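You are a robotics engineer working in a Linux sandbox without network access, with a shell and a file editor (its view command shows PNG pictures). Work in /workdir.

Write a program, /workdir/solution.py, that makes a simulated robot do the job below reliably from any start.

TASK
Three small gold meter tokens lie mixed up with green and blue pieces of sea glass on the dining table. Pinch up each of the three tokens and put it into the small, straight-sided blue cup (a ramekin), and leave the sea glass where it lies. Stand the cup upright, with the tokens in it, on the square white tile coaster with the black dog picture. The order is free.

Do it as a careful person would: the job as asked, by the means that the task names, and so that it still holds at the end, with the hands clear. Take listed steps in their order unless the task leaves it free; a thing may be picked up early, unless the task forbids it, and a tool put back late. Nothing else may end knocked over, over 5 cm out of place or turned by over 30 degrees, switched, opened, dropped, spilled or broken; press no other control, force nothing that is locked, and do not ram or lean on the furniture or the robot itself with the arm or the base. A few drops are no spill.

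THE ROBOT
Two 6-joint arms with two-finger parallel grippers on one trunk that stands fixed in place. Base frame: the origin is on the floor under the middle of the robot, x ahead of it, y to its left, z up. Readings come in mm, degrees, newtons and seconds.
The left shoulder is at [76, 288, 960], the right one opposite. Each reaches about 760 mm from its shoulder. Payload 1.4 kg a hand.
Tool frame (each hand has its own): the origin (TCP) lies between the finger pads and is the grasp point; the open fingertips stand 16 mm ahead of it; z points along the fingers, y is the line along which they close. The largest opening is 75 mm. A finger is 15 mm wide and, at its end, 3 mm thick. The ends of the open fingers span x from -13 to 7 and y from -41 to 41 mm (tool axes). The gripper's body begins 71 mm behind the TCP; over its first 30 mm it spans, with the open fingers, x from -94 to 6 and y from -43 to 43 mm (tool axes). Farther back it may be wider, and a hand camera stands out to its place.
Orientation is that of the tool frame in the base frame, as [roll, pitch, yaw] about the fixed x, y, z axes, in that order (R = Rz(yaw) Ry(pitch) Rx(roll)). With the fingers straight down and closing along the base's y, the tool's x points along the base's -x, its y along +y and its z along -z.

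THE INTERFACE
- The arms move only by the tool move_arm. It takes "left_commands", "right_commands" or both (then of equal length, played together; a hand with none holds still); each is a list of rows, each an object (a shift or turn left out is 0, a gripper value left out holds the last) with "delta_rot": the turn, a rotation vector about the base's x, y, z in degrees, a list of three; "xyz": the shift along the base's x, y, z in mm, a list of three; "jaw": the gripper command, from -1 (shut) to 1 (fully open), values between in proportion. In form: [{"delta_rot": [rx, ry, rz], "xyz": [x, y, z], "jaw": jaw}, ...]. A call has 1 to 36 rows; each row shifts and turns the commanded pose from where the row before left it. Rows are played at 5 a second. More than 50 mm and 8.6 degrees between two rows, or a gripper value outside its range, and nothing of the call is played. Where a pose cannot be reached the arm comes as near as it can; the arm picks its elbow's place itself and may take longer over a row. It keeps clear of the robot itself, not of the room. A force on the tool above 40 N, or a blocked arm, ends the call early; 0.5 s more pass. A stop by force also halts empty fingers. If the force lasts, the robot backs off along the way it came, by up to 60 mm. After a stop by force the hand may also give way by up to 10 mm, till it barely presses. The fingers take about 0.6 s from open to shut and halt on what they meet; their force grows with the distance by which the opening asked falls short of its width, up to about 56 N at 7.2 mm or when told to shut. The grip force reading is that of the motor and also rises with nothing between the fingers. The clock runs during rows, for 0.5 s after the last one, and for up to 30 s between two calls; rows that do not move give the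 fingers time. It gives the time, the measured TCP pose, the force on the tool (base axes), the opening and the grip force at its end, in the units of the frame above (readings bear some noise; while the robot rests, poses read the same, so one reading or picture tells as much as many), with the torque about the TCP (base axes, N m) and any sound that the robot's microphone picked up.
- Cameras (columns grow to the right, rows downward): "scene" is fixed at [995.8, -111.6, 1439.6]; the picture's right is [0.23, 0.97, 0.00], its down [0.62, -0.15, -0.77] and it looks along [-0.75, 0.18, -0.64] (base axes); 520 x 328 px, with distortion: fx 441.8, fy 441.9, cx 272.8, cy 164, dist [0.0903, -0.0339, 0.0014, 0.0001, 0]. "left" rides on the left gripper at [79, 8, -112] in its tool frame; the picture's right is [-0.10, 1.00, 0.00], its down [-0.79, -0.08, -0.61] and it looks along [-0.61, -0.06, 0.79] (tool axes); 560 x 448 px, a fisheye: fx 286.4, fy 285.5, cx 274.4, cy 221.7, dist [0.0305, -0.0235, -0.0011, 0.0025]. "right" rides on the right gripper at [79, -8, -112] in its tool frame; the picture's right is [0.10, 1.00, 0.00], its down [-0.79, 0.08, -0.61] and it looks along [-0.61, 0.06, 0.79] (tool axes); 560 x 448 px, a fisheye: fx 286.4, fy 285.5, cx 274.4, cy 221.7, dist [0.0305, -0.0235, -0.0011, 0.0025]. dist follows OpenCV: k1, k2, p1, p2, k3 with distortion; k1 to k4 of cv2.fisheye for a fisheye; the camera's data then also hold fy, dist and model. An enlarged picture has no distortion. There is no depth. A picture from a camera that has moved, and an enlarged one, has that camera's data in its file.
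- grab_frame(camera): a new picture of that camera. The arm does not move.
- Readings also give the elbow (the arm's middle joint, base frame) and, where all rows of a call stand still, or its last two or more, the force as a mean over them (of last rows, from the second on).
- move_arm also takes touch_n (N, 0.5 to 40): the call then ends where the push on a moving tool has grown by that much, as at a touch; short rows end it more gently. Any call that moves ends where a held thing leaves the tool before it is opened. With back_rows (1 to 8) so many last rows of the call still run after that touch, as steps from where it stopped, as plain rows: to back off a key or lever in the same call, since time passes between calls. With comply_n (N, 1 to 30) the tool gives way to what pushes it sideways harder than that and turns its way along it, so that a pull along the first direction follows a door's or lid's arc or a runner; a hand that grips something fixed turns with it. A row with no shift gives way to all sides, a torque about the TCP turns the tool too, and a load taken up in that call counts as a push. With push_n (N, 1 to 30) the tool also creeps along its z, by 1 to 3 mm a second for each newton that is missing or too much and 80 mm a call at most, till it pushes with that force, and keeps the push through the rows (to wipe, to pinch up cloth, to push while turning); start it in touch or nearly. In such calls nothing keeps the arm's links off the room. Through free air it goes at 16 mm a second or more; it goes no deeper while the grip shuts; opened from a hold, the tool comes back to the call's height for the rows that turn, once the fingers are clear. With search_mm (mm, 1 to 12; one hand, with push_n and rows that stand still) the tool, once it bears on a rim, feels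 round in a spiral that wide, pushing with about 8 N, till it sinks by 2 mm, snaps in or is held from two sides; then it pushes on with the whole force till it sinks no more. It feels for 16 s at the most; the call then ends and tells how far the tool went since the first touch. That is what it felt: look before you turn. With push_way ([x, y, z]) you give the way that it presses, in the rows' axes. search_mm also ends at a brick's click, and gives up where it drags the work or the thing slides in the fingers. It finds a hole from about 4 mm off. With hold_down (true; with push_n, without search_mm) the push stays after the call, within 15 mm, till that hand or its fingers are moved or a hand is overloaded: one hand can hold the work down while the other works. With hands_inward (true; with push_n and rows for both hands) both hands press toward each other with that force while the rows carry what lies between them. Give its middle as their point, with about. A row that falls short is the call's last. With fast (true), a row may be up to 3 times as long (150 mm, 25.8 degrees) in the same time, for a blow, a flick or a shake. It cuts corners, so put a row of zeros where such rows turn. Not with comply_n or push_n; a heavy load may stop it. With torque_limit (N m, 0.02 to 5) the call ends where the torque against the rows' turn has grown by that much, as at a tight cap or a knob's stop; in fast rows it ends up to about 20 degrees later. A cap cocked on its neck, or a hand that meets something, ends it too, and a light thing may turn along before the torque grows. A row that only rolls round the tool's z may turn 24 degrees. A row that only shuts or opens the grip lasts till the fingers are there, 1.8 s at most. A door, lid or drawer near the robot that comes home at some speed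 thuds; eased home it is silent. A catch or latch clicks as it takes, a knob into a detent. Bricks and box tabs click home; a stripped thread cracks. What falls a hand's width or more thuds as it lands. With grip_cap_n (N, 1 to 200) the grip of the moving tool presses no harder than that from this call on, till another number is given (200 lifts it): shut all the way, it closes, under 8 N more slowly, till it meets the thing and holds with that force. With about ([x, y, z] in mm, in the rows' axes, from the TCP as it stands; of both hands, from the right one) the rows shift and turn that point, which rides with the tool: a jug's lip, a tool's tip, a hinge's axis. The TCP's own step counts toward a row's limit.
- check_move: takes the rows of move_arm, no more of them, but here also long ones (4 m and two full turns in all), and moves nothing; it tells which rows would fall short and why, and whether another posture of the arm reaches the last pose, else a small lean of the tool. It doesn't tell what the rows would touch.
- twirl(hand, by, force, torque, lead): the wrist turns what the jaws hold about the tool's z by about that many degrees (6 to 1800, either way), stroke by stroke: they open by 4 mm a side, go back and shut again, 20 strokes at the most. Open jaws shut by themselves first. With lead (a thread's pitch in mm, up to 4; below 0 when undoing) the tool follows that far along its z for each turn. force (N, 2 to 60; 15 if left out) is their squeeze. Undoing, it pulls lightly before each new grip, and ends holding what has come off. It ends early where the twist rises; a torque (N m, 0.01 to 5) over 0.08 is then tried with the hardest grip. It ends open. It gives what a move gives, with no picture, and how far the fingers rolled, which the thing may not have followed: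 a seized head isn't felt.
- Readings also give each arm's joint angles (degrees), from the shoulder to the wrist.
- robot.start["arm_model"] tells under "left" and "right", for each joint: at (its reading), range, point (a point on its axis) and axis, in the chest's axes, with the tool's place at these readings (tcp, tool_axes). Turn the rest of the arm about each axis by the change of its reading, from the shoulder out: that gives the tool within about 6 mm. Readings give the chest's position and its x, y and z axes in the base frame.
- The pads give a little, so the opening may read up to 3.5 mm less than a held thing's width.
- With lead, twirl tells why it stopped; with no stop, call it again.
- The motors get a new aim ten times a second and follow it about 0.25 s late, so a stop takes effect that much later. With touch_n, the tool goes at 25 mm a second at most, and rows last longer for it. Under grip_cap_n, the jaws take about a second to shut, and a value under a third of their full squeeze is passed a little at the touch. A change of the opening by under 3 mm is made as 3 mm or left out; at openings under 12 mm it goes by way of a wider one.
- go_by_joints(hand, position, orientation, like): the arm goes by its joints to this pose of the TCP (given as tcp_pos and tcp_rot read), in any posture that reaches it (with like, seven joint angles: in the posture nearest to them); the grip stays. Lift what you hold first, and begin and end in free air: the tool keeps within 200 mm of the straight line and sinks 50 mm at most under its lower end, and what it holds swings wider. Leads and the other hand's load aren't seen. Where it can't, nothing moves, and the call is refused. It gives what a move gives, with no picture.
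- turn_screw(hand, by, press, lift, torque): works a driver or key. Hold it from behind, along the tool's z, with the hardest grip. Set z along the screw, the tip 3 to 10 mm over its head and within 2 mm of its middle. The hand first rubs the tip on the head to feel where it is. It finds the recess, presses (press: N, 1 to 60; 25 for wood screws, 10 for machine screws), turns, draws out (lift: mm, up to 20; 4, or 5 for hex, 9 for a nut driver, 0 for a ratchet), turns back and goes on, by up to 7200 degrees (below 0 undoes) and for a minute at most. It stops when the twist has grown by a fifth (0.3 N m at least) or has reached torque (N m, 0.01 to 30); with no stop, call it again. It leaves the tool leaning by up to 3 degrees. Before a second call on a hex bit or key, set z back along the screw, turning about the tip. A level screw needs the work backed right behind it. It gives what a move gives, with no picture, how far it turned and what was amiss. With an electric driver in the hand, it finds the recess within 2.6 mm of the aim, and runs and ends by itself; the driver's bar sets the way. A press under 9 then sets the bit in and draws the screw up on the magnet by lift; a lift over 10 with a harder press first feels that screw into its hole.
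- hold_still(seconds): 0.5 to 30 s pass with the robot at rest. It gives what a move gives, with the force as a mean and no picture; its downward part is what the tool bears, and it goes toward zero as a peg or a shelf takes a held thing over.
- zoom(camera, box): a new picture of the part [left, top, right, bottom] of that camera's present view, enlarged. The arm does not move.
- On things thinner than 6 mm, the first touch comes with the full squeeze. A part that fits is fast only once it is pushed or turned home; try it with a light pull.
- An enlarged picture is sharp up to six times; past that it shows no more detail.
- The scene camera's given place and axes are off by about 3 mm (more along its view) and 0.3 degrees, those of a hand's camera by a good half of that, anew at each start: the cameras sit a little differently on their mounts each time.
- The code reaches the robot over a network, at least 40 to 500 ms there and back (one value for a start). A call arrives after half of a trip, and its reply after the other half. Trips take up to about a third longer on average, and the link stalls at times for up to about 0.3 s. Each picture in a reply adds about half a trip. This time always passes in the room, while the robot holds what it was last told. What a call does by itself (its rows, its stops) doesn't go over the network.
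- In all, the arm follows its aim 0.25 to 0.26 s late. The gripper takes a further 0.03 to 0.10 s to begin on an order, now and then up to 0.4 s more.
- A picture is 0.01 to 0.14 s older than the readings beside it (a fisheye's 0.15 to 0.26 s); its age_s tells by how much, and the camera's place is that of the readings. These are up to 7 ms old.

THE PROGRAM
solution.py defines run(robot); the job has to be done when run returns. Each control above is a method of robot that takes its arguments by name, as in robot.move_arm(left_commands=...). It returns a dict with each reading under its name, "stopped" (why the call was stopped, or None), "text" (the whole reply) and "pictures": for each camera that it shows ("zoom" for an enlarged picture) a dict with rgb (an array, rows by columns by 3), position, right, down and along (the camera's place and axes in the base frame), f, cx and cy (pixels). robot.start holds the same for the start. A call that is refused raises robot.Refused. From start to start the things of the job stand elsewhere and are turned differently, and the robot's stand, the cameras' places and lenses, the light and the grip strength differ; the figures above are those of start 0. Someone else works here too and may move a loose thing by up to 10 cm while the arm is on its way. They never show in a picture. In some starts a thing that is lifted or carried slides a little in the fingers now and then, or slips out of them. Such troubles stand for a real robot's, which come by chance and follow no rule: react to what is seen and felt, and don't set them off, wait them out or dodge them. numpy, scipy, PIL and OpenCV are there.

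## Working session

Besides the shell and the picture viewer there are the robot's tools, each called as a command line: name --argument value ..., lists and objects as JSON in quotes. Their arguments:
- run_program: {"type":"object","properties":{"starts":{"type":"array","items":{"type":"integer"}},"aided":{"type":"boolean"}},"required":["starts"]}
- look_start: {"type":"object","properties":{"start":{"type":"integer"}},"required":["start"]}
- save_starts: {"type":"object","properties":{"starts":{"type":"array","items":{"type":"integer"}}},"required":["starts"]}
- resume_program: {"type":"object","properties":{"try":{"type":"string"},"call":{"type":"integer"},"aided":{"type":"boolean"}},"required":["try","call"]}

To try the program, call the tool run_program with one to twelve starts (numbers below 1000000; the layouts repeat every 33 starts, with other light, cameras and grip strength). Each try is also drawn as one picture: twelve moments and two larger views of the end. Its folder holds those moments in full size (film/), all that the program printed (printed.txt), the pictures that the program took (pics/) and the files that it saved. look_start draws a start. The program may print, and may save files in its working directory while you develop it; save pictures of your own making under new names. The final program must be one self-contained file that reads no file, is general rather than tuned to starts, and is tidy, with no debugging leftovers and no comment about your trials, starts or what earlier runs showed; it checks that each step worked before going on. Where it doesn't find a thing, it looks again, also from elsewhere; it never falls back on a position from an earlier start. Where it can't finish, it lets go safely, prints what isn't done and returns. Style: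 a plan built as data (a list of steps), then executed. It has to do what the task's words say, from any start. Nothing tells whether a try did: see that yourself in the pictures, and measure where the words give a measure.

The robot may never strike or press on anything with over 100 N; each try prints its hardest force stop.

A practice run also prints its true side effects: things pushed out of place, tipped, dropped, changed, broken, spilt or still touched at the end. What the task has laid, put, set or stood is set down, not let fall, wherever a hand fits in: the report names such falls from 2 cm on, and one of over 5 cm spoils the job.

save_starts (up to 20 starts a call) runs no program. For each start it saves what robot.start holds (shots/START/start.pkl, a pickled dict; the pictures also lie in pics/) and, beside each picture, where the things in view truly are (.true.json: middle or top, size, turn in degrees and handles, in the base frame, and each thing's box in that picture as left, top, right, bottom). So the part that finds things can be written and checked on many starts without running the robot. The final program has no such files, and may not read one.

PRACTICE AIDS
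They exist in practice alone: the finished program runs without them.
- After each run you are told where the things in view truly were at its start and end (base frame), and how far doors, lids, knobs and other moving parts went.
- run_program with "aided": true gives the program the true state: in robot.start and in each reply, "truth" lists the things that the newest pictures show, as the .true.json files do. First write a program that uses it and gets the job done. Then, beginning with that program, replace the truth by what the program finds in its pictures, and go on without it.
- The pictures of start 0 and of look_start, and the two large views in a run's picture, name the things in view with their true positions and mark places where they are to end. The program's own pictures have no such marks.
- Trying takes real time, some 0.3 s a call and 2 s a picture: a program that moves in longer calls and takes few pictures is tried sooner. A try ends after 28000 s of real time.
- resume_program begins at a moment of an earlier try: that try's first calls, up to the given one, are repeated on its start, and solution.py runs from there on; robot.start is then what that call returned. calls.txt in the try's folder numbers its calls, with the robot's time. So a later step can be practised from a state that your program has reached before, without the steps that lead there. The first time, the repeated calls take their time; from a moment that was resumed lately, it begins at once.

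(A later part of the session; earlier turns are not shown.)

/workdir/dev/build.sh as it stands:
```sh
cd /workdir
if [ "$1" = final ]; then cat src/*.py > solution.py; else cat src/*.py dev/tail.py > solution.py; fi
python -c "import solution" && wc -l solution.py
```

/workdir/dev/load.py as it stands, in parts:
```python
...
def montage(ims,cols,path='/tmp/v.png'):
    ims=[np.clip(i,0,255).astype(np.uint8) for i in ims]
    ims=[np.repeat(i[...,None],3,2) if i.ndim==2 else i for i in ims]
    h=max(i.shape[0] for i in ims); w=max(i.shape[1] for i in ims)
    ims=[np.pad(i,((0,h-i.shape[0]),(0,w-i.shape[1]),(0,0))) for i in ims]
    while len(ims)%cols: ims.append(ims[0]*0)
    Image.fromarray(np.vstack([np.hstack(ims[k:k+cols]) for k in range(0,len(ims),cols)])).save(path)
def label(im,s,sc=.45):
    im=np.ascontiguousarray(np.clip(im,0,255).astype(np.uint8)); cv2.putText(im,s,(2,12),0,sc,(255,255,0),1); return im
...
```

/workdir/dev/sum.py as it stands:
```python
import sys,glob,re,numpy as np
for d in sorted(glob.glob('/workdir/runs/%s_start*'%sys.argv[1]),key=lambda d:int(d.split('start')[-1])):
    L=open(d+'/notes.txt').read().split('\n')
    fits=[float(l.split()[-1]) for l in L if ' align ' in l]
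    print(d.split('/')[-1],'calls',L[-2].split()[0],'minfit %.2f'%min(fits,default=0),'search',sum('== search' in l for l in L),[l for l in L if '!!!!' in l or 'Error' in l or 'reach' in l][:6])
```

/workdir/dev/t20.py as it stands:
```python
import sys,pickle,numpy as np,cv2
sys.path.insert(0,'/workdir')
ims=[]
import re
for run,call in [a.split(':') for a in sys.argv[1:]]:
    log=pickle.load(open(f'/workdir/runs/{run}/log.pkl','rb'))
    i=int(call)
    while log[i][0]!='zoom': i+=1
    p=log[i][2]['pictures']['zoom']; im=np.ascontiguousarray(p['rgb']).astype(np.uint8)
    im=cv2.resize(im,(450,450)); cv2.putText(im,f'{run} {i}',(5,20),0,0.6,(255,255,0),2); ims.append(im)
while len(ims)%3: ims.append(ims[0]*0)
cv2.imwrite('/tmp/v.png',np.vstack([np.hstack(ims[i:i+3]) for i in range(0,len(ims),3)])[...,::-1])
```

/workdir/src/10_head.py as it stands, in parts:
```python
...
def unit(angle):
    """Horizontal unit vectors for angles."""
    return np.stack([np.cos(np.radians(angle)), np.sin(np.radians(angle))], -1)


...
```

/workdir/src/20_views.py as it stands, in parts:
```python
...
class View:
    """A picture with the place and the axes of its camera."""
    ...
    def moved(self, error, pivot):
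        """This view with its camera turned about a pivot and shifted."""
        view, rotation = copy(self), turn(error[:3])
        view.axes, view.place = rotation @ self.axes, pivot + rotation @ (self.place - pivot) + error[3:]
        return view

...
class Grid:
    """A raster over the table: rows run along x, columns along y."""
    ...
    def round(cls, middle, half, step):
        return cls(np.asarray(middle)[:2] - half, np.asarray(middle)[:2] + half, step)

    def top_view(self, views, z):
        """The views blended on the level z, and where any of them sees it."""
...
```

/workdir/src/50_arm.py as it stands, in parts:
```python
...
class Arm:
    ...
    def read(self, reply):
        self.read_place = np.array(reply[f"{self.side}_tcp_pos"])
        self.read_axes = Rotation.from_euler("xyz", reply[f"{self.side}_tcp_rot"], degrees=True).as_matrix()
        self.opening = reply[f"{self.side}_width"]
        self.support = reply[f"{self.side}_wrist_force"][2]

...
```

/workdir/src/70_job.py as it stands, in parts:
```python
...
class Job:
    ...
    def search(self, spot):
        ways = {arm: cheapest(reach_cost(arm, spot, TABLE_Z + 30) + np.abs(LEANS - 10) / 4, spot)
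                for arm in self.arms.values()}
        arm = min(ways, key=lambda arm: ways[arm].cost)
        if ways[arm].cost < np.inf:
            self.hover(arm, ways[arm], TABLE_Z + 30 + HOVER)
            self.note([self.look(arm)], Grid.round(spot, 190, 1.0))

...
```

run_program --starts '[0,6,9,13,22,24]'

```text
start 0: the program ran to its end; ended at 245 s after 186 calls; force stops 0; side effects: none; picture: runs/017_start0/film.png
truly, at the start (base frame, mm): meter token middle [362.0, 0.0, 751.0], turned -75.0 degrees; ramekin middle [447.0, -27.0, 771.0], turned 63.0 degrees; meter token middle [402.0, 43.0, 751.0], turned 176.0 degrees; meter token middle [562.0, 199.0, 751.0], turned -146.0 degrees; tile coaster middle [399.0, -183.0, 754.0], turned -111.0 degrees; sea glass middle [399.0, 160.0, 754.0], turned 180.0 degrees; sea glass middle [571.0, -30.0, 754.0], turned 180.0 degrees; sea glass middle [541.0, 110.0, 754.0], turned 180.0 degrees
truly, at the end (base frame, mm): meter token middle [394.0, -176.0, 768.0], turned -106.0 degrees; ramekin middle [399.0, -184.0, 779.0], turned 52.0 degrees; meter token middle [391.0, -189.0, 765.0], turned 165.0 degrees; meter token middle [395.0, -181.0, 771.0], turned -178.0 degrees; tile coaster middle [399.0, -183.0, 754.0], turned -111.0 degrees; sea glass middle [399.0, 160.0, 754.0], turned 180.0 degrees
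truly, parts that move: back charger bay slides from 0 (shut) to 0 (open) mm: -0 at the start, -0 to -0 on the way, -0 at the end; front charger bay slides from 0 (shut) to 0 (open) mm: -0 at the start, -0 to -0 on the way, -0 at the end; lighter switch slides from 0 (shut) to 10 (open) mm: 0 at the start, 0 to 0 on the way, 0 at the end; remote control battery flap turns from 0 (shut) to 125 (open) degrees: -0 at the start, -0 to -0 on the way, -0 at the end; remote control channel up button slides from 0 (shut) to 2 (open) mm: -0 at the start, -0 to -0 on the way, -0 at the end
fake cup [-46. -65.]
fake token [83. 33.]
fake token [ 43. -63.]
fake token [70. 46.]
Looking and planning anew: the token is not where it was.
fake cup grip [51. -4.]
fake coaster [ 52. -23.]
The tokens are in the cup, which stands on the coaster.

start 6: the program ran to its end; ended at 235 s after 176 calls; force stops 0; side effects: none; picture: runs/017_start6/film.png
truly, at the start (base frame, mm): meter token middle [458.0, -184.0, 751.0], turned 49.0 degrees; ramekin middle [468.0, -37.0, 771.0], turned -43.0 degrees; meter token middle [423.0, -136.0, 751.0], turned 37.0 degrees; meter token middle [577.0, 155.0, 751.0], turned -16.0 degrees; tile coaster middle [443.0, -288.0, 754.0], turned 178.0 degrees; sea glass middle [449.0, 110.0, 754.0], turned 180.0 degrees; sea glass middle [591.0, 60.0, 754.0], turned 180.0 degrees; sea glass middle [621.0, -80.0, 754.0], turned 180.0 degrees
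truly, at the end (base frame, mm): meter token middle [432.0, -291.0, 768.0], turned 28.0 degrees; ramekin middle [441.0, -292.0, 779.0], turned -72.0 degrees; meter token middle [441.0, -294.0, 771.0], turned -68.0 degrees; tile coaster middle [443.0, -288.0, 754.0], turned 178.0 degrees; sea glass middle [449.0, 110.0, 754.0], turned 180.0 degrees
truly, parts that move: back charger bay slides from 0 (shut) to 0 (open) mm: -0 at the start, -0 to -0 on the way, -0 at the end; front charger bay slides from 0 (shut) to 0 (open) mm: -0 at the start, -0 to -0 on the way, -0 at the end; lighter switch slides from 0 (shut) to 10 (open) mm: 0 at the start, 0 to 0 on the way, 0 at the end; remote control battery flap turns from 0 (shut) to 125 (open) degrees: -0 at the start, -0 to -0 on the way, -0 at the end; remote control channel up button slides from 0 (shut) to 2 (open) mm: -0 at the start, -0 to -0 on the way, -0 at the end
fake cup [  2. -52.]
fake token [ 61. -36.]
Looking and planning anew: the token is not where it was.
fake cup grip [15. 43.]
fake coaster [55. 74.]
The tokens are in the cup, which stands on the coaster.

start 9: the program ran to its end; ended at 373 s after 302 calls; force stops 0; side effects: none; picture: runs/017_start9/film.png
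truly, at the start (base frame, mm): meter token middle [330.0, 14.0, 751.0], turned 77.0 degrees; ramekin middle [421.0, -85.0, 771.0], turned -21.0 degrees; meter token middle [333.0, 69.0, 751.0], turned -180.0 degrees; meter token middle [466.0, 165.0, 751.0], turned -75.0 degrees; tile coaster middle [373.0, -267.0, 754.0], turned 133.0 degrees; sea glass middle [349.0, 160.0, 754.0], turned 180.0 degrees; sea glass middle [491.0, 110.0, 754.0], turned 180.0 degrees; sea glass middle [521.0, -30.0, 754.0], turned 180.0 degrees; candle lid middle [700.0, -150.0, 852.0], turned 180.0 degrees; jar candle middle [700.0, -150.0, 800.0], turned 180.0 degrees; battery charger middle [680.0, 242.0, 765.0], turned -180.0 degrees
truly, at the end (base frame, mm): meter token middle [360.0, -271.0, 768.0], turned 63.0 degrees; ramekin middle [372.0, -270.0, 779.0], turned -52.0 degrees; meter token middle [381.0, -264.0, 769.0], turned -113.0 degrees; tile coaster middle [373.0, -267.0, 754.0], turned 133.0 degrees; sea glass middle [349.0, 160.0, 754.0], turned 180.0 degrees
truly, parts that move: remote control battery flap turns from 0 (shut) to 125 (open) degrees: -0 at the start, -0 to -0 on the way, -0 at the end; front charger bay slides from 0 (shut) to 0 (open) mm: -0 at the start, -0 to -0 on the way, -0 at the end; remote control channel up button slides from 0 (shut) to 2 (open) mm: -0 at the start, -0 to -0 on the way, -0 at the end; back charger bay slides from 0 (shut) to 0 (open) mm: -0 at the start, -0 to -0 on the way, -0 at the end; lighter switch slides from 0 (shut) to 10 (open) mm: 0 at the start, 0 to 0 on the way, 0 at the end
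Looking and planning anew: the right arm was stopped in row 3 (right hand): the held thing left the tool; the commanded pose is now the measured one.
fake cup [ -6. -50.]
fake token [69.  2.]
Looking and planning anew: the token is not where it was.
fake cup grip [ 36. -89.]
fake coaster [60. 49.]
The tokens are in the cup, which stands on the coaster.

start 13: the program ran to its end; ended at 301 s after 238 calls; force stops 0; side effects: none; picture: runs/017_start13/film.png
truly, at the start (base frame, mm): meter token middle [415.0, 0.0, 751.0], turned -79.0 degrees; ramekin middle [518.0, -125.0, 771.0], turned 70.0 degrees; meter token middle [424.0, 56.0, 751.0], turned -118.0 degrees; meter token middle [435.0, -48.0, 751.0], turned 38.0 degrees; tile coaster middle [489.0, -293.0, 754.0], turned -43.0 degrees; sea glass middle [621.0, -80.0, 754.0], turned 180.0 degrees; sea glass middle [449.0, 110.0, 754.0], turned 180.0 degrees
truly, at the end (base frame, mm): meter token middle [478.0, -297.0, 768.0], turned -94.0 degrees; ramekin middle [485.0, -295.0, 779.0], turned 50.0 degrees; meter token middle [480.0, -295.0, 771.0], turned -152.0 degrees; meter token middle [470.0, -298.0, 765.0], turned 12.0 degrees; tile coaster middle [489.0, -293.0, 754.0], turned -43.0 degrees; sea glass middle [449.0, 110.0, 754.0], turned 180.0 degrees
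truly, parts that move: back charger bay slides from 0 (shut) to 0 (open) mm: -0 at the start, -0 to -0 on the way, -0 at the end; front charger bay slides from 0 (shut) to 0 (open) mm: -0 at the start, -0 to -0 on the way, -0 at the end
fake cup [-10. -55.]
fake token [ 74. -12.]
Looking and planning anew: the token is not where it was.
fake cup grip [  0. -84.]
fake coaster [-11.  40.]
The tokens are in the cup, which stands on the coaster.

start 22: the program ran to its end; ended at 270 s after 223 calls; force stops 0; side effects: none; picture: runs/017_start22/film.png
truly, at the start (base frame, mm): meter token middle [414.0, 25.0, 751.0], turned 60.0 degrees; ramekin middle [530.0, -40.0, 771.0], turned 180.0 degrees; meter token middle [453.0, -32.0, 751.0], turned 117.0 degrees; meter token middle [542.0, 39.0, 751.0], turned -4.0 degrees; tile coaster middle [476.0, -172.0, 754.0], turned 130.0 degrees; sea glass middle [449.0, 110.0, 754.0], turned 180.0 degrees; sea glass middle [591.0, 60.0, 754.0], turned 180.0 degrees; sea glass middle [621.0, -80.0, 754.0], turned 180.0 degrees
truly, at the end (base frame, mm): ramekin middle [481.0, -174.0, 779.0], turned 175.0 degrees; meter token middle [480.0, -178.0, 768.0], turned 146.0 degrees; meter token middle [481.0, -177.0, 771.0], turned -41.0 degrees; tile coaster middle [476.0, -172.0, 754.0], turned 130.0 degrees; sea glass middle [449.0, 110.0, 754.0], turned 180.0 degrees
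truly, parts that move: back charger bay slides from 0 (shut) to 0 (open) mm: -0 at the start, -0 to -0 on the way, -0 at the end; front charger bay slides from 0 (shut) to 0 (open) mm: -0 at the start, -0 to -0 on the way, -0 at the end; lighter switch slides from 0 (shut) to 10 (open) mm: 0 at the start, 0 to 0 on the way, 0 at the end
fake cup [ -4. -83.]
fake token [  8. -76.]
fake token [ 30. -86.]
fake token [ 63. -39.]
fake token [72. 38.]
fake token [ 60. -42.]
fake token [ -4. -82.]
fake token [ 41. -48.]
fake token [ 1. 44.]
Looking and planning anew: the token is not where it was.
fake cup grip [-41.  51.]
fake coaster [ 39. -39.]
The tokens are in the cup, which stands on the coaster.

start 24: the program ran to its end; ended at 221 s after 181 calls; force stops 0; side effects: none; picture: runs/017_start24/film.png
truly, at the start (base frame, mm): meter token middle [388.0, -91.0, 751.0], turned 30.0 degrees; ramekin middle [479.0, -18.0, 771.0], turned -171.0 degrees; meter token middle [422.0, 68.0, 751.0], turned 84.0 degrees; meter token middle [596.0, 95.0, 751.0], turned -72.0 degrees; tile coaster middle [447.0, -280.0, 754.0], turned -66.0 degrees; sea glass middle [399.0, 110.0, 754.0], turned 180.0 degrees; sea glass middle [571.0, -80.0, 754.0], turned 180.0 degrees; sea glass middle [541.0, 60.0, 754.0], turned 180.0 degrees
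truly, at the end (base frame, mm): meter token middle [438.0, -288.0, 765.0], turned 30.0 degrees; ramekin middle [443.0, -283.0, 779.0], turned -174.0 degrees; meter token middle [442.0, -282.0, 768.0], turned 65.0 degrees; meter token middle [448.0, -286.0, 771.0], turned -75.0 degrees; tile coaster middle [447.0, -280.0, 754.0], turned -66.0 degrees; sea glass middle [399.0, 110.0, 754.0], turned 180.0 degrees
truly, parts that move: back charger bay slides from 0 (shut) to 0 (open) mm: -0 at the start, -0 to -0 on the way, -0 at the end; front charger bay slides from 0 (shut) to 0 (open) mm: -0 at the start, -0 to -0 on the way, -0 at the end; lighter switch slides from 0 (shut) to 10 (open) mm: 0 at the start, 0 to 0 on the way, 0 at the end; remote control battery flap turns from 0 (shut) to 125 (open) degrees: -0 at the start, -0 to -0 on the way, -0 at the end
fake cup [-43.   8.]
fake token [-22. -66.]
Looking and planning anew: the token is not where it was.
fake cup grip [17. 45.]
fake coaster [26. 71.]
The tokens are in the cup, which stands on the coaster.
```

```bash
cd /workdir; sh dev/build.sh; python dev/sum.py 017 | cut -c1-260; python dev/pin.py 017 | cut -c1-150; grep -n "==\|!!!!\|find_tokens" runs/017_start9/notes.txt | cut -c1-140
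```

```text
1193 solution.py
017_start0 calls 186 minfit 0.35 search 0 ['65 !!!! the token is not where it was']
017_start6 calls 176 minfit 0.30 search 0 ['52 !!!! the token is not where it was']
017_start9 calls 302 minfit 0.43 search 0 ['94 !!!! the right arm was stopped in row 3 (right hand): the held thing left the tool; the commanded pose is now the measured one', '163 !!!! the token is not where it was']
017_start13 calls 238 minfit 0.41 search 0 ['76 !!!! the token is not where it was']
017_start22 calls 223 minfit 0.44 search 0 ['64 !!!! the token is not where it was']
017_start24 calls 181 minfit 0.32 search 0 ['51 !!!! the token is not where it was']
0  17 r y35 l15.0 n4 z 2.8 land( 0.3  1.6) lag( 2.1  3.3) dith( 0.3  0.2) tip-tok( 2.1  1.6)
0  32 r y35 l15.0 n5 z 2.2 land(-1.2  0.5) lag( 1.1  2.6) dith( 0.2 -0.2) tip-tok(-2.5  0.5) SHUT( 3.6  0.3) w22.8 ok
0  82 l y-15 l15.0 n4 z 2.5 land(-1.0  1.2) lag( 0.4 -2.8) dith( 0.1 -0.2) tip-tok(-0.1 -0.8) SHUT( 0.2 -0.0) w23.6 ok
0 117 l y-15 l20.0 n6 z 2.2 land( 0.5  0.3) lag( 2.9 -0.0) dith( 0.6 -0.7) tip-tok(-0.2 -0.6) SHUT( 3.4  0.4) w23.6 ok
13  18 r y35 l10.0 n7 z-5.5 land( 0.6 -0.5) lag( 3.5  1.5) dith( 0.4 -0.1) tip-tok(-5.2 -1.3)
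13  35 r y35 l10.0 n7 z-5.5 land( 0.1  0.4) lag( 4.1 -0.9) dith( 0.0  0.0) tip-tok(-0.0 -1.8) SHUT( 0.4 -0.1) w22.7 ok
13  90 r y25 l10.0 n7 z-5.6 land(-0.7  0.4) lag( 3.1  3.5) dith( 0.3 -0.4) tip-tok(-6.5 -1.0)
13 107 r y25 l10.0 n7 z-5.7 land(-1.3  0.1) lag( 3.1  2.2) dith( 0.3  0.2) tip-tok(-2.0 -0.4) SHUT( 0.5 -0.1) w23.0 ok
13 147 r y45 l15.0 n7 z-4.5 land(-2.0  0.3) lag( 2.4 -0.1) dith( 0.1  0.4) tip-tok(-8.0  0.5)
13 164 r y45 l15.0 n7 z-4.5 land(-0.6  1.3) lag( 4.2  0.6) dith( 0.4 -0.2) tip-tok(-1.4  0.7) SHUT( 0.6  0.0) w23.8 ok
22  18 r y15 l15.0 n4 z 3.9 land(-0.4  0.2) lag( 1.5  1.9) dith( 0.3  0.7) tip-tok( 3.6  0.6)
22  30 r y15 l15.0 n6 z 3.7 land(-1.1 -0.2) lag(-0.1 -0.5) dith( 0.7  1.3) tip-tok(-0.6 -0.2) SHUT( 0.6  0.2) w23.1 ok
22  76 r y-5 l20.0 n5 z 2.2 land( 0.3  0.4) lag( 0.8  3.8) dith( 1.1  1.5) tip-tok( 3.1  1.5)
22  91 r y-5 l20.0 n4 z 2.4 land(-1.9 -1.0) lag(-1.3  0.8) dith( 3.0  4.1) tip-tok( 1.8  2.0)
22 104 r y-5 l20.0 n5 z 2.4 land(-1.5 -0.9) lag( 0.5  1.3) dith( 3.2  3.8) tip-tok( 0.8  1.9) SHUT( 0.3  0.7) w23.8 ok
22 149 l y-15 l25.0 n7 z-0.4 land( 2.2 -0.9) lag( 3.0 -2.8) dith( 0.6 -0.2) tip-tok(-1.7 -1.5) SHUT( 1.8 -0.3) w22.8 ok
24  18 r y35 l15.0 n6 z-1.2 land( 0.3 -1.1) lag( 3.2  0.1) dith( 0.1  0.3) tip-tok(-1.7 -1.2) SHUT( 1.0 -0.2) w22.9 ok
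24  68 l y-35 l15.0 n6 z-1.5 land( 1.4  0.6) lag( 2.3 -1.2) dith( 0.3 -0.5) tip-tok(-1.5 -0.2) SHUT( 0.5 -0.2) w23.0 ok
24 103 l y-25 l30.0 n4 z-1.1 land(-2.4  0.3) lag( 0.5  0.4) dith( 2.6 -0.2) tip-tok(-5.5 -1.7)
24 117 l y-25 l30.0 n4 z-0.4 land(-3.3 -0.1) lag(-0.0 -0.2) dith( 2.6 -0.2) tip-tok( 1.0 -0.9) SHUT( 0.4  0.2) w22.8 ok
6  17 r y25 l10.0 n6 z-2.7 land(-0.1  0.2) lag( 2.0  0.8) dith( 0.1 -0.2) tip-tok(-1.5  0.9) SHUT( 0.4  0.3) w23.4 ok
6  64 r y15 l10.0 n7 z-4.2 land(-0.3  0.3) lag( 1.1  0.4) dith( 0.5  1.5) tip-tok(-2.9  2.6) SHUT( 0.4 -0.3) w22.7 ok
6 107 l y-15 l25.0 n4 z 2.9 land(-0.8  0.2) lag( 2.4 -0.5) dith(-0.0 -0.3) tip-tok(-0.2 -1.1) SHUT( 2.3 -0.0) w22.7 ok
9  18 r y45 l10.0 n6 z-1.3 land( 1.3  1.0) lag( 2.8  1.8) dith(-0.0 -0.3) tip-tok( 3.0  0.1)
9  35 r y45 l10.0 n6 z-1.1 land(-0.7  0.1) lag( 0.6  0.5) dith( 0.2  0.4) tip-tok(-5.0  0.4)
9  50 r y45 l10.0 n6 z-1.4 land(-0.1 -0.1) lag( 2.9 -0.2) dith( 0.2  0.5) tip-tok( 2.3  0.2)
9  66 r y45 l10.0 n6 z-1.5 land(-2.1 -0.2) lag( 2.0  0.4) dith( 0.2  0.8) tip-tok(-6.3  1.1)
9  82 r y45 l10.0 n6 z-1.3 land(-0.1  0.3) lag( 2.8  0.6) dith( 0.1 -0.1) tip-tok( 2.8  0.7) SHUT( 0.8 -0.2) w23.0 94 !!!! the right arm was stopped i
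9 112 r y45 l10.0 n6 z-2.4 land( 3.8  2.0) lag( 3.0  0.4) dith( 0.3  0.6) tip-tok( 3.2  1.8)
9 129 r y45 l10.0 n6 z-2.3 land( 1.1  0.2) lag( 3.0  1.8) dith( 0.3  0.6) tip-tok(-3.2  2.9) SHUT( 0.4  0.1) w23.4 ok
9 175 r y15 l10.0 n6 z-2.6 land(-0.3  0.5) lag( 3.0  2.5) dith( 0.2  0.9) tip-tok(-4.1  1.1)
9 191 r y15 l10.0 n6 z-2.9 land( 0.4  0.4) lag( 2.8  2.5) dith(-0.2 -0.4) tip-tok(-1.1  0.5) SHUT( 0.1  0.2) w23.0 ok
9 232 l y-25 l15.0 n5 z 1.0 land(-1.8  0.4) lag( 2.1  2.5) dith( 0.2 -0.2) tip-tok(-0.4 -1.5) SHUT( 0.6  0.1) w23.7 ok
3:0 == let_go
6:0 == survey
13:7    find_tokens ([338.0, 72.0] [334.0, 16.0] [471.0, 167.0])
14:7 == pinch_token right [334.0, 16.0, 750.0]
23:13    find_tokens ([337.0, 70.0] [332.0, 16.0])
121:94 !!!! the right arm was stopped in row 3 (right hand): the held thing left the tool; the commanded pose is now the measured one
122:94 == let_go
130:100 == survey
135:106    find_tokens ([331.0, 15.0] [471.0, 167.0] [339.0, 72.0])
136:106 == pinch_token right [339.0, 72.0, 750.0]
142:108    find_tokens ([335.0, 71.0] [330.0, 14.0])
187:145 == lay_token_in_cup right None
214:161 == pinch_token right [331.0, 15.0, 750.0]
220:163    find_tokens ([330.7, 13.6])
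222:163 !!!! the token is not where it was
223:163 == let_go
225:163 == survey
230:169    find_tokens ([331.0, 15.0] [471.0, 167.0])
231:169 == pinch_token right [331.0, 15.0, 750.0]
237:171    find_tokens ([330.0, 15.0])
281:207 == lay_token_in_cup right None
304:221 == pinch_token left [471.0, 167.0, 750.0]
315:228    find_tokens ([467.0, 168.0])
339:247 == lay_token_in_cup left None
362:261 == grip_cup right [378.0, -265.0, 758.0]
389:278 == stand_cup right [378.0, -265.0, 758.0]
416:296 == let_go
418:296 == survey
424:302    find_tokens ()
425:302 == let_go
```

View /workdir/runs/017_start9/film.png

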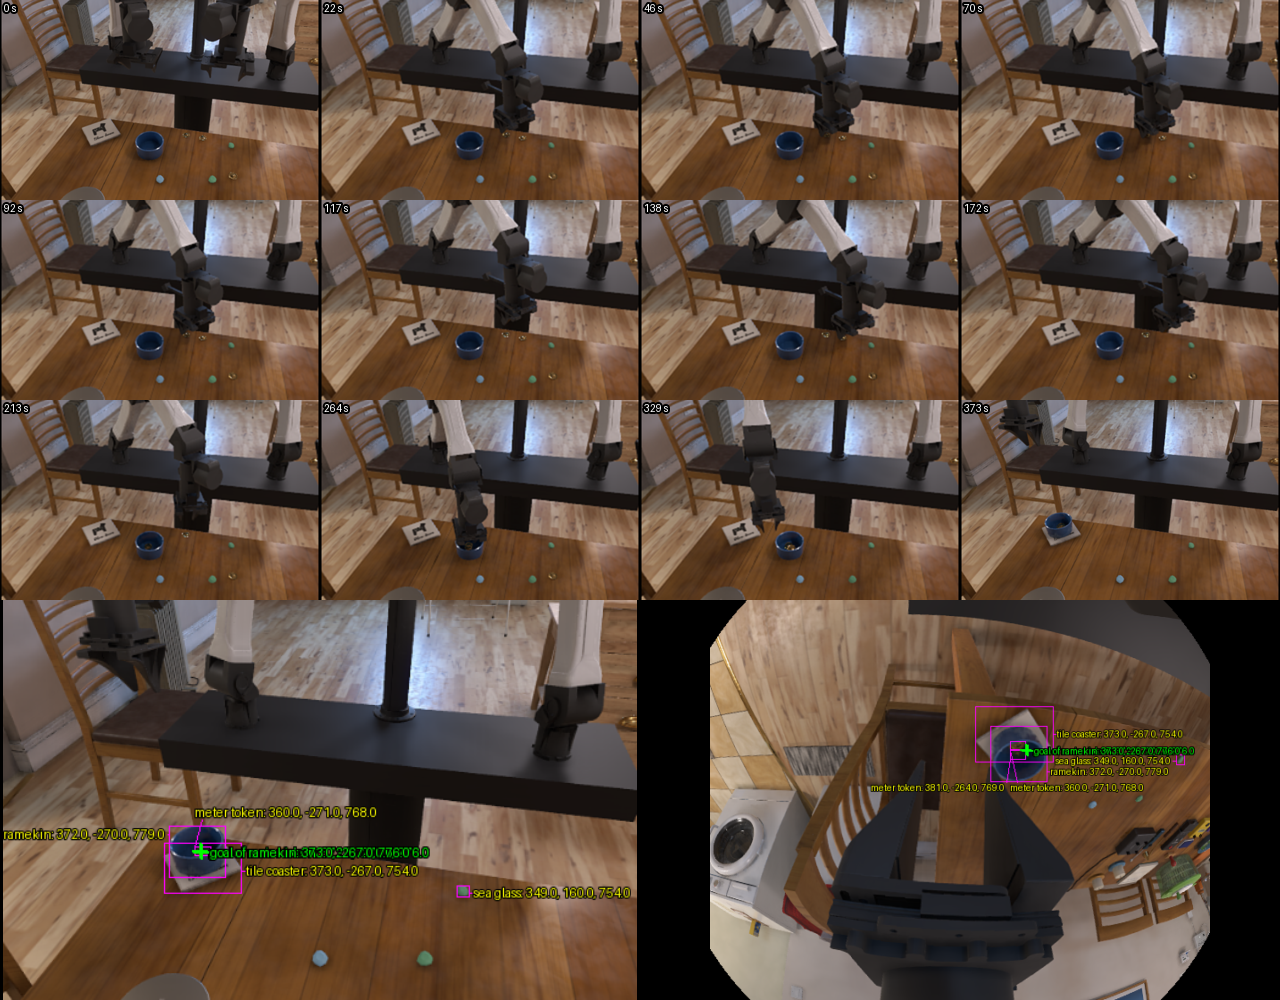

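```bash
cd /workdir; sed -n 14,130p runs/017_start9/notes.txt | cut -c1-125
```

```text
7 == pinch_token right [334.0, 16.0, 750.0]
8     tip [230.6, -400.6, 983.2] y0 l9.6 r-0.3 lag [0.7, -0.5, -1.8] F [1.0, 0.0, 0.0] w 74.90 0.10 
10     tip [230.6, -400.5, 983.3] y0 l9.9 r-0.0 lag [0.6, -0.5, -1.7] F [-1.0, 1.0, -1.0] w 29.10 0.10 
11    find_fingertips [-0.0, -0.5, -0.1]
11  > travel [334.0, 16.0, 825.0] y45 l10.0 r0.0
12     tip [334.5, 13.9, 828.1] y44 l10.3 r-0.0 lag [103.8, 415.0, -156.8] F [-3.0, -3.0, 1.0] w 29.10 0.10 
13   align [-2.5, 2.5, -1.4, 6.8, -10.2, -6.0] 0.43
13    find_coaster None
13    find_cup [424.0, -83.0, 750.0]
13    find_tokens ([337.0, 70.0] [332.0, 16.0])
14     tip [340.8, 4.8, 822.2] y43 l7.0 r-0.1 lag [0.7, -0.4, 3.1] F [-0.0, 0.0, -0.0] w 36.20 0.10 
14  > settle [332.0, 16.0, 810.0] y45 l10.0 r0.0
15     tip [332.5, 16.3, 806.7] y45 l9.0 r0.0 lag [-8.0, 10.7, -12.3] F [2.0, 2.0, -0.0] w 36.20 0.10 
15  > settle [334.0, 18.3, 772.0] y45 l10.0 r0.0
16     tip [334.8, 19.8, 777.3] y45 l10.8 r0.2 lag [3.3, 3.2, -29.6] F [0.0, -1.0, 2.0] w 36.20 0.10 
17     tip [332.5, 17.3, 770.0] y45 l10.0 r-0.1 lag [-0.1, -0.9, -2.2] F [-3.0, -3.0, 1.0] w 36.20 0.00 
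18    find_token_rim [334.5, 18.8, 750.0]
18  > touch_down [333.8, 18.0, 750.0] y45 l10.0 r0.0
19     tip [333.8, 19.2, 758.5] y45 l10.1 r-0.1 lag [1.9, 2.3, -8.4] F [0.0, -0.0, 1.0] w 36.20 0.10 
20     tip [334.5, 19.3, 755.6] y45 l10.2 r-0.1 lag [1.3, 1.7, 0.7] F [0.0, -1.0, 2.0] w 36.20 0.00 
21     tip [335.4, 20.2, 753.2] y45 l10.3 r-0.1 lag [2.1, 3.7, 2.3] F [0.0, 1.0, 2.0] w 36.20 0.10 
22     tip [334.2, 19.4, 749.1] y45 l10.1 r-0.1 lag [0.9, 3.0, 2.2] F [-1.0, -1.0, 3.0] w 35.80 0.00 
23     tip [334.3, 19.3, 748.9] y45 l10.1 r-0.1 lag [1.0, 2.9, 6.0] F [-1.0, -1.0, 5.0] w 35.80 0.10 
24     tip [334.0, 19.6, 748.8] y45 l10.1 r-0.1 lag [0.7, 3.2, 9.9] F [2.0, 2.0, 5.0] w 35.80 0.10 
25     tip [334.2, 19.4, 748.7] y45 l10.1 r0.0 lag [0.9, 3.0, 13.8] F [-1.0, -2.0, 7.0] w 29.40 1.70 
26    find_token_rim [332.2, 17.2, 748.7]
27     tip [334.6, 19.6, 748.7] y45 l10.1 r0.0 lag [1.3, 3.2, 13.8] F [-0.0, -2.0, 6.0] w 36.20 0.00 
27  > rise 780.00
28     tip [334.6, 19.7, 749.4] y45 l10.1 r0.0 lag [1.3, 3.3, 14.5] F [-1.0, -0.0, 2.0] w 36.20 0.00 
29     tip [329.3, 12.7, 750.4] y45 l8.2 r-0.1 lag [-3.6, -3.3, 3.5] F [1.0, 0.0, -3.0] w 36.50 0.00 
30     tip [335.9, 20.5, 763.4] y45 l10.2 r-0.1 lag [2.6, 4.2, 4.5] F [-0.0, -1.0, -1.0] w 36.50 0.10 
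31     tip [334.3, 19.8, 774.3] y45 l10.2 r0.0 lag [-3.9, -3.1, 3.3] F [1.0, 0.0, -4.0] w 36.50 0.10 
32     tip [334.2, 19.3, 779.2] y45 l10.1 r0.0 lag [-2.7, -2.6, -3.8] F [0.0, -2.0, -3.0] w 36.50 0.10 
32  > settle [333.4, 18.8, 772.0] y45 l10.0 r0.0
33     tip [336.3, 22.5, 779.4] y45 l10.9 r0.0 lag [-1.0, 0.5, -9.3] F [3.0, 3.0, -0.0] w 36.50 0.10 
34     tip [334.6, 20.2, 776.4] y45 l10.5 r0.1 lag [-1.8, -1.2, -5.1] F [0.0, -0.0, 1.0] w 36.50 0.10 
35     tip [334.4, 19.6, 775.7] y45 l10.5 r0.1 lag [0.7, 1.8, 1.6] F [-0.0, 1.0, 1.0] w 36.50 0.10 
35  > touch_down [331.5, 16.5, 750.0] y45 l10.0 r0.0
36     tip [330.2, 14.5, 761.6] y45 l9.8 r0.0 lag [-2.2, -1.9, -8.1] F [-2.0, -3.0, 2.0] w 36.50 0.00 
37     tip [328.8, 13.6, 754.5] y45 l9.2 r-0.1 lag [-0.7, 0.5, -3.2] F [-2.0, -3.0, 1.0] w 36.50 0.10 
38     tip [331.0, 15.8, 752.6] y45 l9.7 r0.0 lag [0.2, 0.5, 0.5] F [-1.0, -1.0, 2.0] w 36.50 0.10 
39     tip [331.1, 16.0, 749.2] y45 l9.7 r0.0 lag [0.3, 0.7, 1.1] F [-0.0, -1.0, 1.0] w 36.50 0.10 
40     tip [331.0, 16.1, 748.9] y45 l9.7 r0.0 lag [0.2, 0.8, 4.8] F [-2.0, -2.0, 5.0] w 36.50 0.10 
41     tip [330.9, 16.1, 748.7] y45 l9.7 r0.0 lag [0.1, 0.8, 8.6] F [-1.0, -1.0, 5.0] w 36.50 0.00 
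42     tip [330.8, 16.5, 748.9] y45 l9.7 r-0.1 lag [0.0, 1.3, 12.8] F [-0.0, -1.0, 6.0] w 29.80 2.60 
43    find_token_rim [334.6, 19.8, 748.9]
44     tip [331.4, 16.3, 749.0] y45 l9.8 r-0.3 lag [0.5, 1.1, 12.9] F [-1.0, -1.0, 5.0] w 35.50 0.00 
44  > rise 780.00
45     tip [331.8, 15.9, 749.4] y45 l9.8 r-0.3 lag [0.9, 0.7, 13.3] F [0.0, -2.0, -0.0] w 35.80 0.10 
46     tip [327.2, 10.5, 751.1] y45 l8.1 r-0.4 lag [-3.3, -4.3, 3.0] F [-0.0, -0.0, -2.0] w 35.80 0.10 
47     tip [333.2, 18.3, 765.2] y45 l10.1 r-0.3 lag [2.7, 2.6, 5.1] F [3.0, 3.0, -1.0] w 35.80 0.10 
48     tip [331.5, 16.5, 777.9] y45 l10.1 r-0.3 lag [-2.8, -4.6, 5.7] F [2.0, 1.0, -2.0] w 35.80 0.00 
48  > settle [335.8, 21.4, 772.0] y45 l10.0 r0.0
49     tip [338.8, 23.4, 782.7] y45 l11.4 r0.0 lag [6.1, 3.9, -1.5] F [-5.0, -6.0, 2.0] w 35.80 0.10 
50     tip [334.7, 21.2, 770.7] y45 l9.5 r-0.1 lag [-2.0, -2.7, -7.6] F [-2.0, -3.0, 1.0] w 35.80 0.10 
50  > touch_down [333.8, 19.1, 750.0] y45 l10.0 r0.0
51     tip [335.5, 22.2, 761.3] y45 l10.3 r0.0 lag [1.4, -0.2, -6.3] F [0.0, 0.0, 3.0] w 35.80 0.00 
52     tip [334.0, 19.1, 755.8] y45 l10.3 r0.0 lag [0.8, -1.1, 0.2] F [1.0, 0.0, 2.0] w 35.80 0.10 
53     tip [333.6, 19.3, 752.8] y45 l10.3 r0.0 lag [2.0, 2.2, 2.5] F [-1.0, -1.0, 2.0] w 35.80 0.10 
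54     tip [333.7, 19.3, 749.2] y45 l10.3 r0.0 lag [2.1, 2.2, 2.9] F [-0.0, 0.0, 3.0] w 35.80 0.00 
55     tip [333.7, 19.3, 748.9] y45 l10.3 r0.0 lag [2.1, 2.2, 6.6] F [-0.0, 1.0, 5.0] w 35.80 0.00 
56     tip [333.8, 19.0, 748.7] y45 l10.3 r0.0 lag [2.2, 1.9, 10.4] F [-1.0, -2.0, 6.0] w 35.80 0.10 
57     tip [333.6, 19.5, 748.6] y45 l10.2 r0.0 lag [2.0, 2.4, 14.3] F [-2.0, -3.0, 6.0] w 29.10 2.10 
58    find_token_rim [332.1, 17.7, 748.6]
59     tip [333.4, 20.2, 748.9] y45 l10.3 r0.1 lag [1.8, 3.1, 14.6] F [-0.0, -1.0, 6.0] w 35.80 0.00 
59  > rise 780.00
60     tip [333.6, 20.1, 749.5] y45 l10.3 r0.1 lag [2.0, 3.0, 15.2] F [-1.0, -1.0, 1.0] w 35.80 0.00 
61     tip [327.5, 13.7, 750.5] y45 l8.4 r-0.1 lag [-3.7, -3.0, 4.2] F [0.0, 0.0, -3.0] w 35.80 0.00 
62     tip [335.4, 21.3, 763.9] y45 l10.6 r0.1 lag [3.9, 4.0, 5.6] F [1.0, 0.0, -2.0] w 35.80 0.00 
63     tip [333.5, 18.8, 774.7] y45 l10.0 r0.1 lag [-3.3, -4.4, 4.3] F [1.0, -0.0, -2.0] w 35.80 0.20 
64     tip [334.0, 20.6, 780.1] y45 l10.5 r0.2 lag [-1.0, -1.8, -2.3] F [1.0, 0.0, -3.0] w 35.80 0.00 
64  > settle [333.3, 19.3, 772.0] y45 l10.0 r0.0
65     tip [334.5, 21.6, 780.1] y45 l10.7 r0.1 lag [-0.4, -2.1, -7.6] F [-2.0, -2.0, 0.0] w 35.80 0.10 
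66     tip [334.3, 21.3, 774.4] y45 l10.5 r0.1 lag [0.2, -1.2, -5.2] F [-2.0, -2.0, 1.0] w 35.80 0.00 
66  > touch_down [331.4, 17.0, 750.0] y45 l10.0 r0.0
67     tip [332.7, 19.3, 765.3] y45 l10.6 r-0.1 lag [-0.5, -1.1, -6.2] F [-1.0, -1.0, 1.0] w 35.80 0.10 
68     tip [329.4, 14.5, 754.3] y45 l9.6 r-0.1 lag [-0.8, -1.5, -5.2] F [-2.0, -2.0, 0.0] w 35.80 0.10 
69     tip [329.6, 14.5, 750.9] y45 l9.5 r-0.1 lag [0.6, 0.8, 0.7] F [-1.0, -2.0, 1.0] w 35.80 0.10 
70     tip [330.6, 15.0, 749.0] y45 l9.7 r-0.1 lag [1.6, 1.3, 2.8] F [-2.0, -2.0, 3.0] w 35.80 0.00 
71     tip [330.2, 15.4, 748.7] y45 l9.7 r-0.1 lag [1.2, 1.7, 6.5] F [-1.0, -2.0, 6.0] w 35.80 0.20 
72     tip [330.1, 15.4, 748.5] y45 l9.7 r-0.1 lag [1.1, 1.7, 10.3] F [-1.0, -2.0, 7.0] w 35.80 0.00 
73     tip [329.7, 16.1, 748.5] y45 l9.7 r0.0 lag [0.7, 2.3, 14.3] F [-2.0, -4.0, 7.0] w 29.40 2.60 
74    find_token_rim [334.9, 19.8, 748.5]
75     tip [329.9, 16.4, 748.5] y45 l9.8 r0.1 lag [0.9, 2.6, 14.3] F [-2.0, -2.0, 7.0] w 36.20 0.00 
75  > rise 780.00
76     tip [329.9, 16.8, 749.7] y45 l9.8 r0.1 lag [0.9, 3.0, 15.5] F [-1.0, -1.0, 1.0] w 36.20 0.10 
77     tip [324.4, 9.3, 750.0] y45 l7.8 r-0.1 lag [-4.2, -4.0, 3.8] F [-1.0, 0.0, -3.0] w 36.20 0.00 
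78     tip [331.7, 17.0, 762.9] y45 l10.0 r0.1 lag [2.7, 3.6, 4.7] F [2.0, 2.0, -2.0] w 36.20 0.00 
79     tip [330.1, 16.0, 774.3] y45 l10.0 r0.1 lag [-4.0, -4.0, 4.0] F [1.0, 1.0, -3.0] w 36.20 0.10 
80     tip [330.2, 16.7, 781.2] y45 l9.8 r0.1 lag [-2.1, -2.7, -1.1] F [0.0, 0.0, -2.0] w 36.20 0.10 
80  > settle [336.2, 21.4, 772.0] y45 l10.0 r0.0
81     tip [337.1, 24.4, 781.3] y45 l11.0 r0.2 lag [4.8, 4.3, -6.7] F [-3.0, -4.0, 1.0] w 36.20 0.00 
82     tip [337.0, 22.2, 772.3] y45 l10.2 r-0.1 lag [-1.1, -2.3, -6.5] F [-1.0, -0.0, 1.0] w 36.20 0.10 
82  > touch_down [334.2, 19.1, 750.0] y45 l10.0 r0.0
83     tip [336.4, 21.1, 762.9] y45 l10.4 r0.0 lag [-1.0, -0.8, -6.6] F [-0.0, 0.0, 3.0] w 36.20 0.00 
84     tip [333.4, 17.9, 754.0] y45 l9.6 r-0.1 lag [-1.1, -0.7, -3.5] F [2.0, 3.0, 0.0] w 36.20 0.10 
85     tip [334.2, 19.6, 752.6] y45 l10.1 r0.0 lag [1.7, 2.8, 2.0] F [1.0, -0.0, 2.0] w 36.20 0.10 
86     tip [334.1, 19.2, 749.3] y45 l10.0 r-0.1 lag [1.6, 2.4, 2.7] F [-0.0, -1.0, 4.0] w 36.20 0.10 
87     tip [334.0, 19.1, 749.0] y45 l10.0 r0.0 lag [1.6, 2.3, 6.4] F [-1.0, 0.0, 6.0] w 36.20 0.10 
88     tip [333.9, 19.2, 748.8] y45 l10.0 r0.0 lag [1.5, 2.4, 10.2] F [-2.0, -0.0, 7.0] w 36.20 0.20 
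89     tip [334.0, 19.2, 748.7] y45 l10.0 r0.0 lag [1.6, 2.4, 14.1] F [-2.0, -1.0, 6.0] w 29.80 2.30 
90    find_token_rim [332.5, 16.7, 748.7]
91     tip [334.7, 19.6, 748.5] y45 l10.2 r0.0 lag [2.2, 2.7, 13.9] F [1.0, 2.0, 6.0] w 23.00 22.20 
91  > rise 810.00
92     tip [334.6, 19.8, 749.8] y45 l10.2 r0.0 lag [2.1, 2.9, 15.2] F [1.0, 2.0, 1.0] w 23.00 22.10 
93     tip [329.9, 13.8, 751.2] y45 l8.6 r-0.1 lag [-2.3, -2.7, 4.6] F [2.0, 3.0, -3.0] w 23.00 21.90 
94     tip [335.0, 18.9, 764.0] y45 l9.8 r-0.2 lag [2.5, 2.4, 5.4] F [-0.0, 0.0, 1.0] w 0.00 9.10 stopped in row 3 (right han
94 !!!! the right arm was stopped in row 3 (right hand): the held thing left the tool; the commanded pose is now the measured
94 == let_go
95     tip [335.1, 18.9, 764.1] y45 l9.8 r-0.2 lag [0.1, 0.0, 0.1] F [-1.0, -1.0, -1.0] w 31.00 0.10 
95  > rise 818.00
96     tip [331.6, 14.5, 767.3] y45 l8.4 r-0.3 lag [-3.2, -4.1, 3.3] F [-0.0, -1.0, -3.0] w 31.00 0.10 
97     tip [336.1, 20.0, 779.9] y45 l10.0 r-0.1 lag [1.0, 1.0, 3.9] F [0.0, 1.0, -3.0] w 31.00 0.10 
98     tip [334.3, 19.1, 791.8] y45 l10.0 r-0.2 lag [-4.1, -4.0, 3.8] F [1.0, -1.0, -2.0] w 31.00 0.00 
99     tip [336.6, 19.8, 806.2] y45 l10.0 r-0.2 lag [-0.9, -2.3, 6.2] F [-1.0, -0.0, -2.0] w 31.00 0.00 
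100     tip [335.4, 18.9, 816.5] y45 l9.8 r-0.2 lag [-2.9, -3.0, 4.5] F [0.0, 1.0, -2.0] w 31.00 0.10 
100 == survey
```

```bash
cd /workdir; python dev/t20.py 017_start9:18 017_start9:35 017_start9:50 017_start9:66 017_start9:82 017_start9:129
```

```text
(no output)
```

View /tmp/v.png

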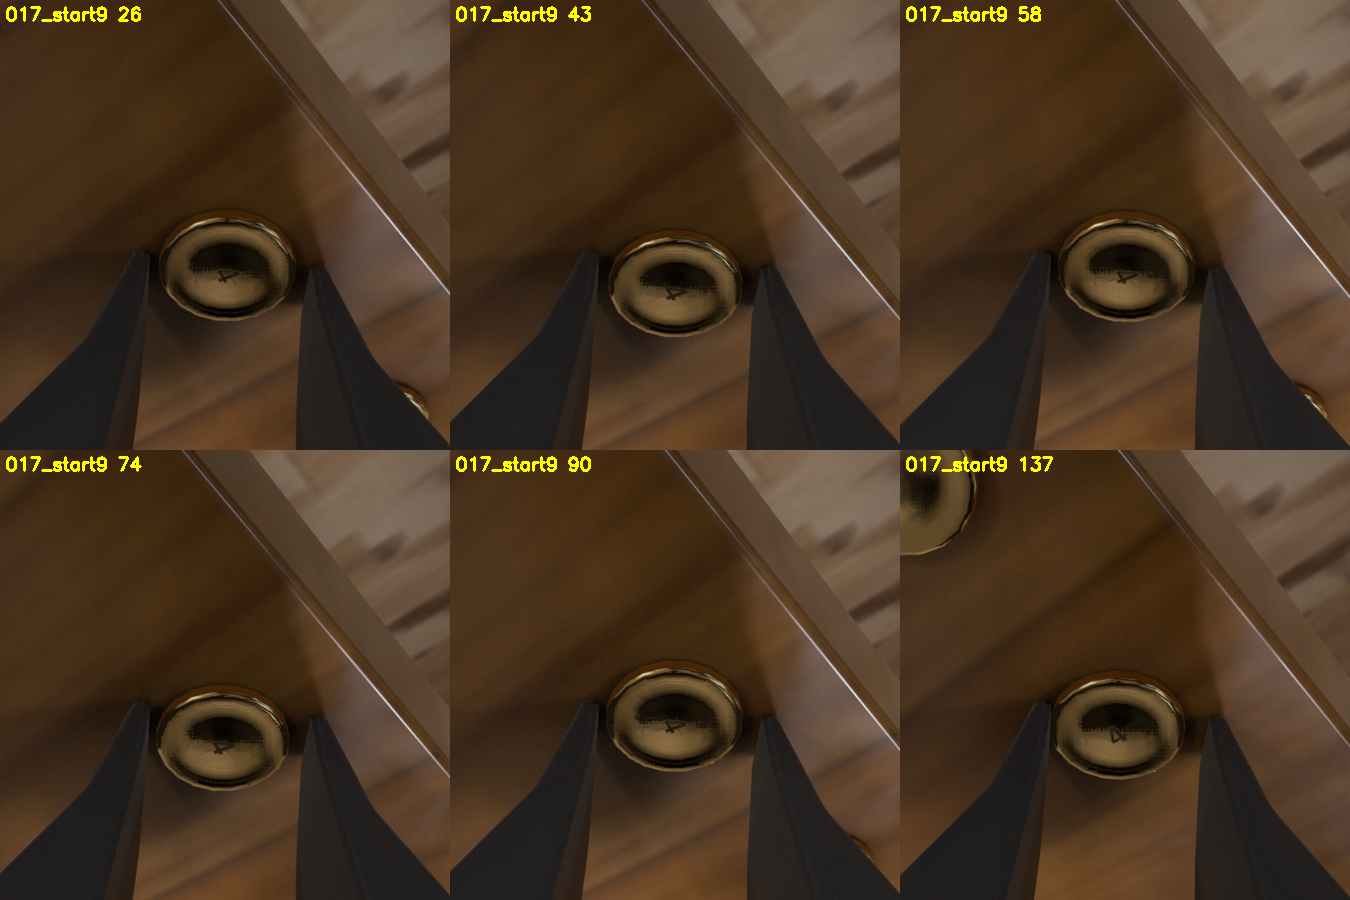

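```bash
cd /workdir; cat > dev/t27.py <<'E'
exec(open('dev/load.py').read())
import sys,re,os
P=lambda l:np.array(eval(re.search(r'\[.*?\]',l).group()))
def collect():
    out=[]
    for run in sorted(glob.glob('runs/01[467]_start*')):
        log=pickle.load(open(f'{run}/log.pkl','rb')); L=open(f'{run}/notes.txt').read().split('\n')
        err=tip=None; group=0
        for l in L:
            if ' align ' in l: err=P(l); group=int(l.split()[0])
            elif ' tip ' in l: tip=P(l); yl=re.search(r' y(\S+) l(\S+)',l).groups()
            elif 'find_token_rim' in l:
                i=int(l.split()[0]); n,k,o=log[i]; side=k['camera']
                j=i
                while log[j][0]!='move_arm': j-=1
                place=np.array(log[j][2][side+'_tcp_pos'])
                pic=o['pictures']['zoom' if n=='zoom' else side]; pic=dict(pic,rgb=np.asarray(pic['rgb'],np.uint8))
                out.append(dict(run=run.split('/')[1],i=i,group=group,kind=n,pic=pic,err=err,place=place,tip=tip,yaw=float(yl[0]),lean=float(yl[1]),old=P(l) if '[' in l else None))
    pickle.dump(out,open('/tmp/rims.pkl','wb')); return out
D=pickle.load(open('/tmp/rims.pkl','rb')) if os.path.exists('/tmp/rims.pkl') else collect()
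def view_of(d): return View(d['pic']).moved(d['err'],d['place'])
def tile(d,tok,half=20,name=''):
    g=Grid.round(tok,half,0.2); v=view_of(d); im=g.top_view([v],tok[2]+2.5)[0]
    im=np.ascontiguousarray(np.clip(im*150/np.percentile(im,95),0,255).astype(np.uint8))
    for p in tok[:2]+12.3*unit(np.arange(0,360,15)):
        q=(p-g.low)/g.step; cv2.circle(im,(int(q[1]+.5),int(q[0]+.5)),1,(0,255,0),-1)
    return label(im,f"{d['run'][1:3]}/{d['run'].split('start')[1]} {d['i']} {name}",.4)
if __name__=='__main__':
    Z=[d for d in D if d['kind']=='zoom' and d['old'] is not None]; print(len(D),len(Z))
    S=[d for d in Z if d['run']=='017_start9'][:7]+Z[::6][:28]
    montage([tile(d,d['old']) for d in S],7)
E
python dev/t27.py
```

```text
215 156
```

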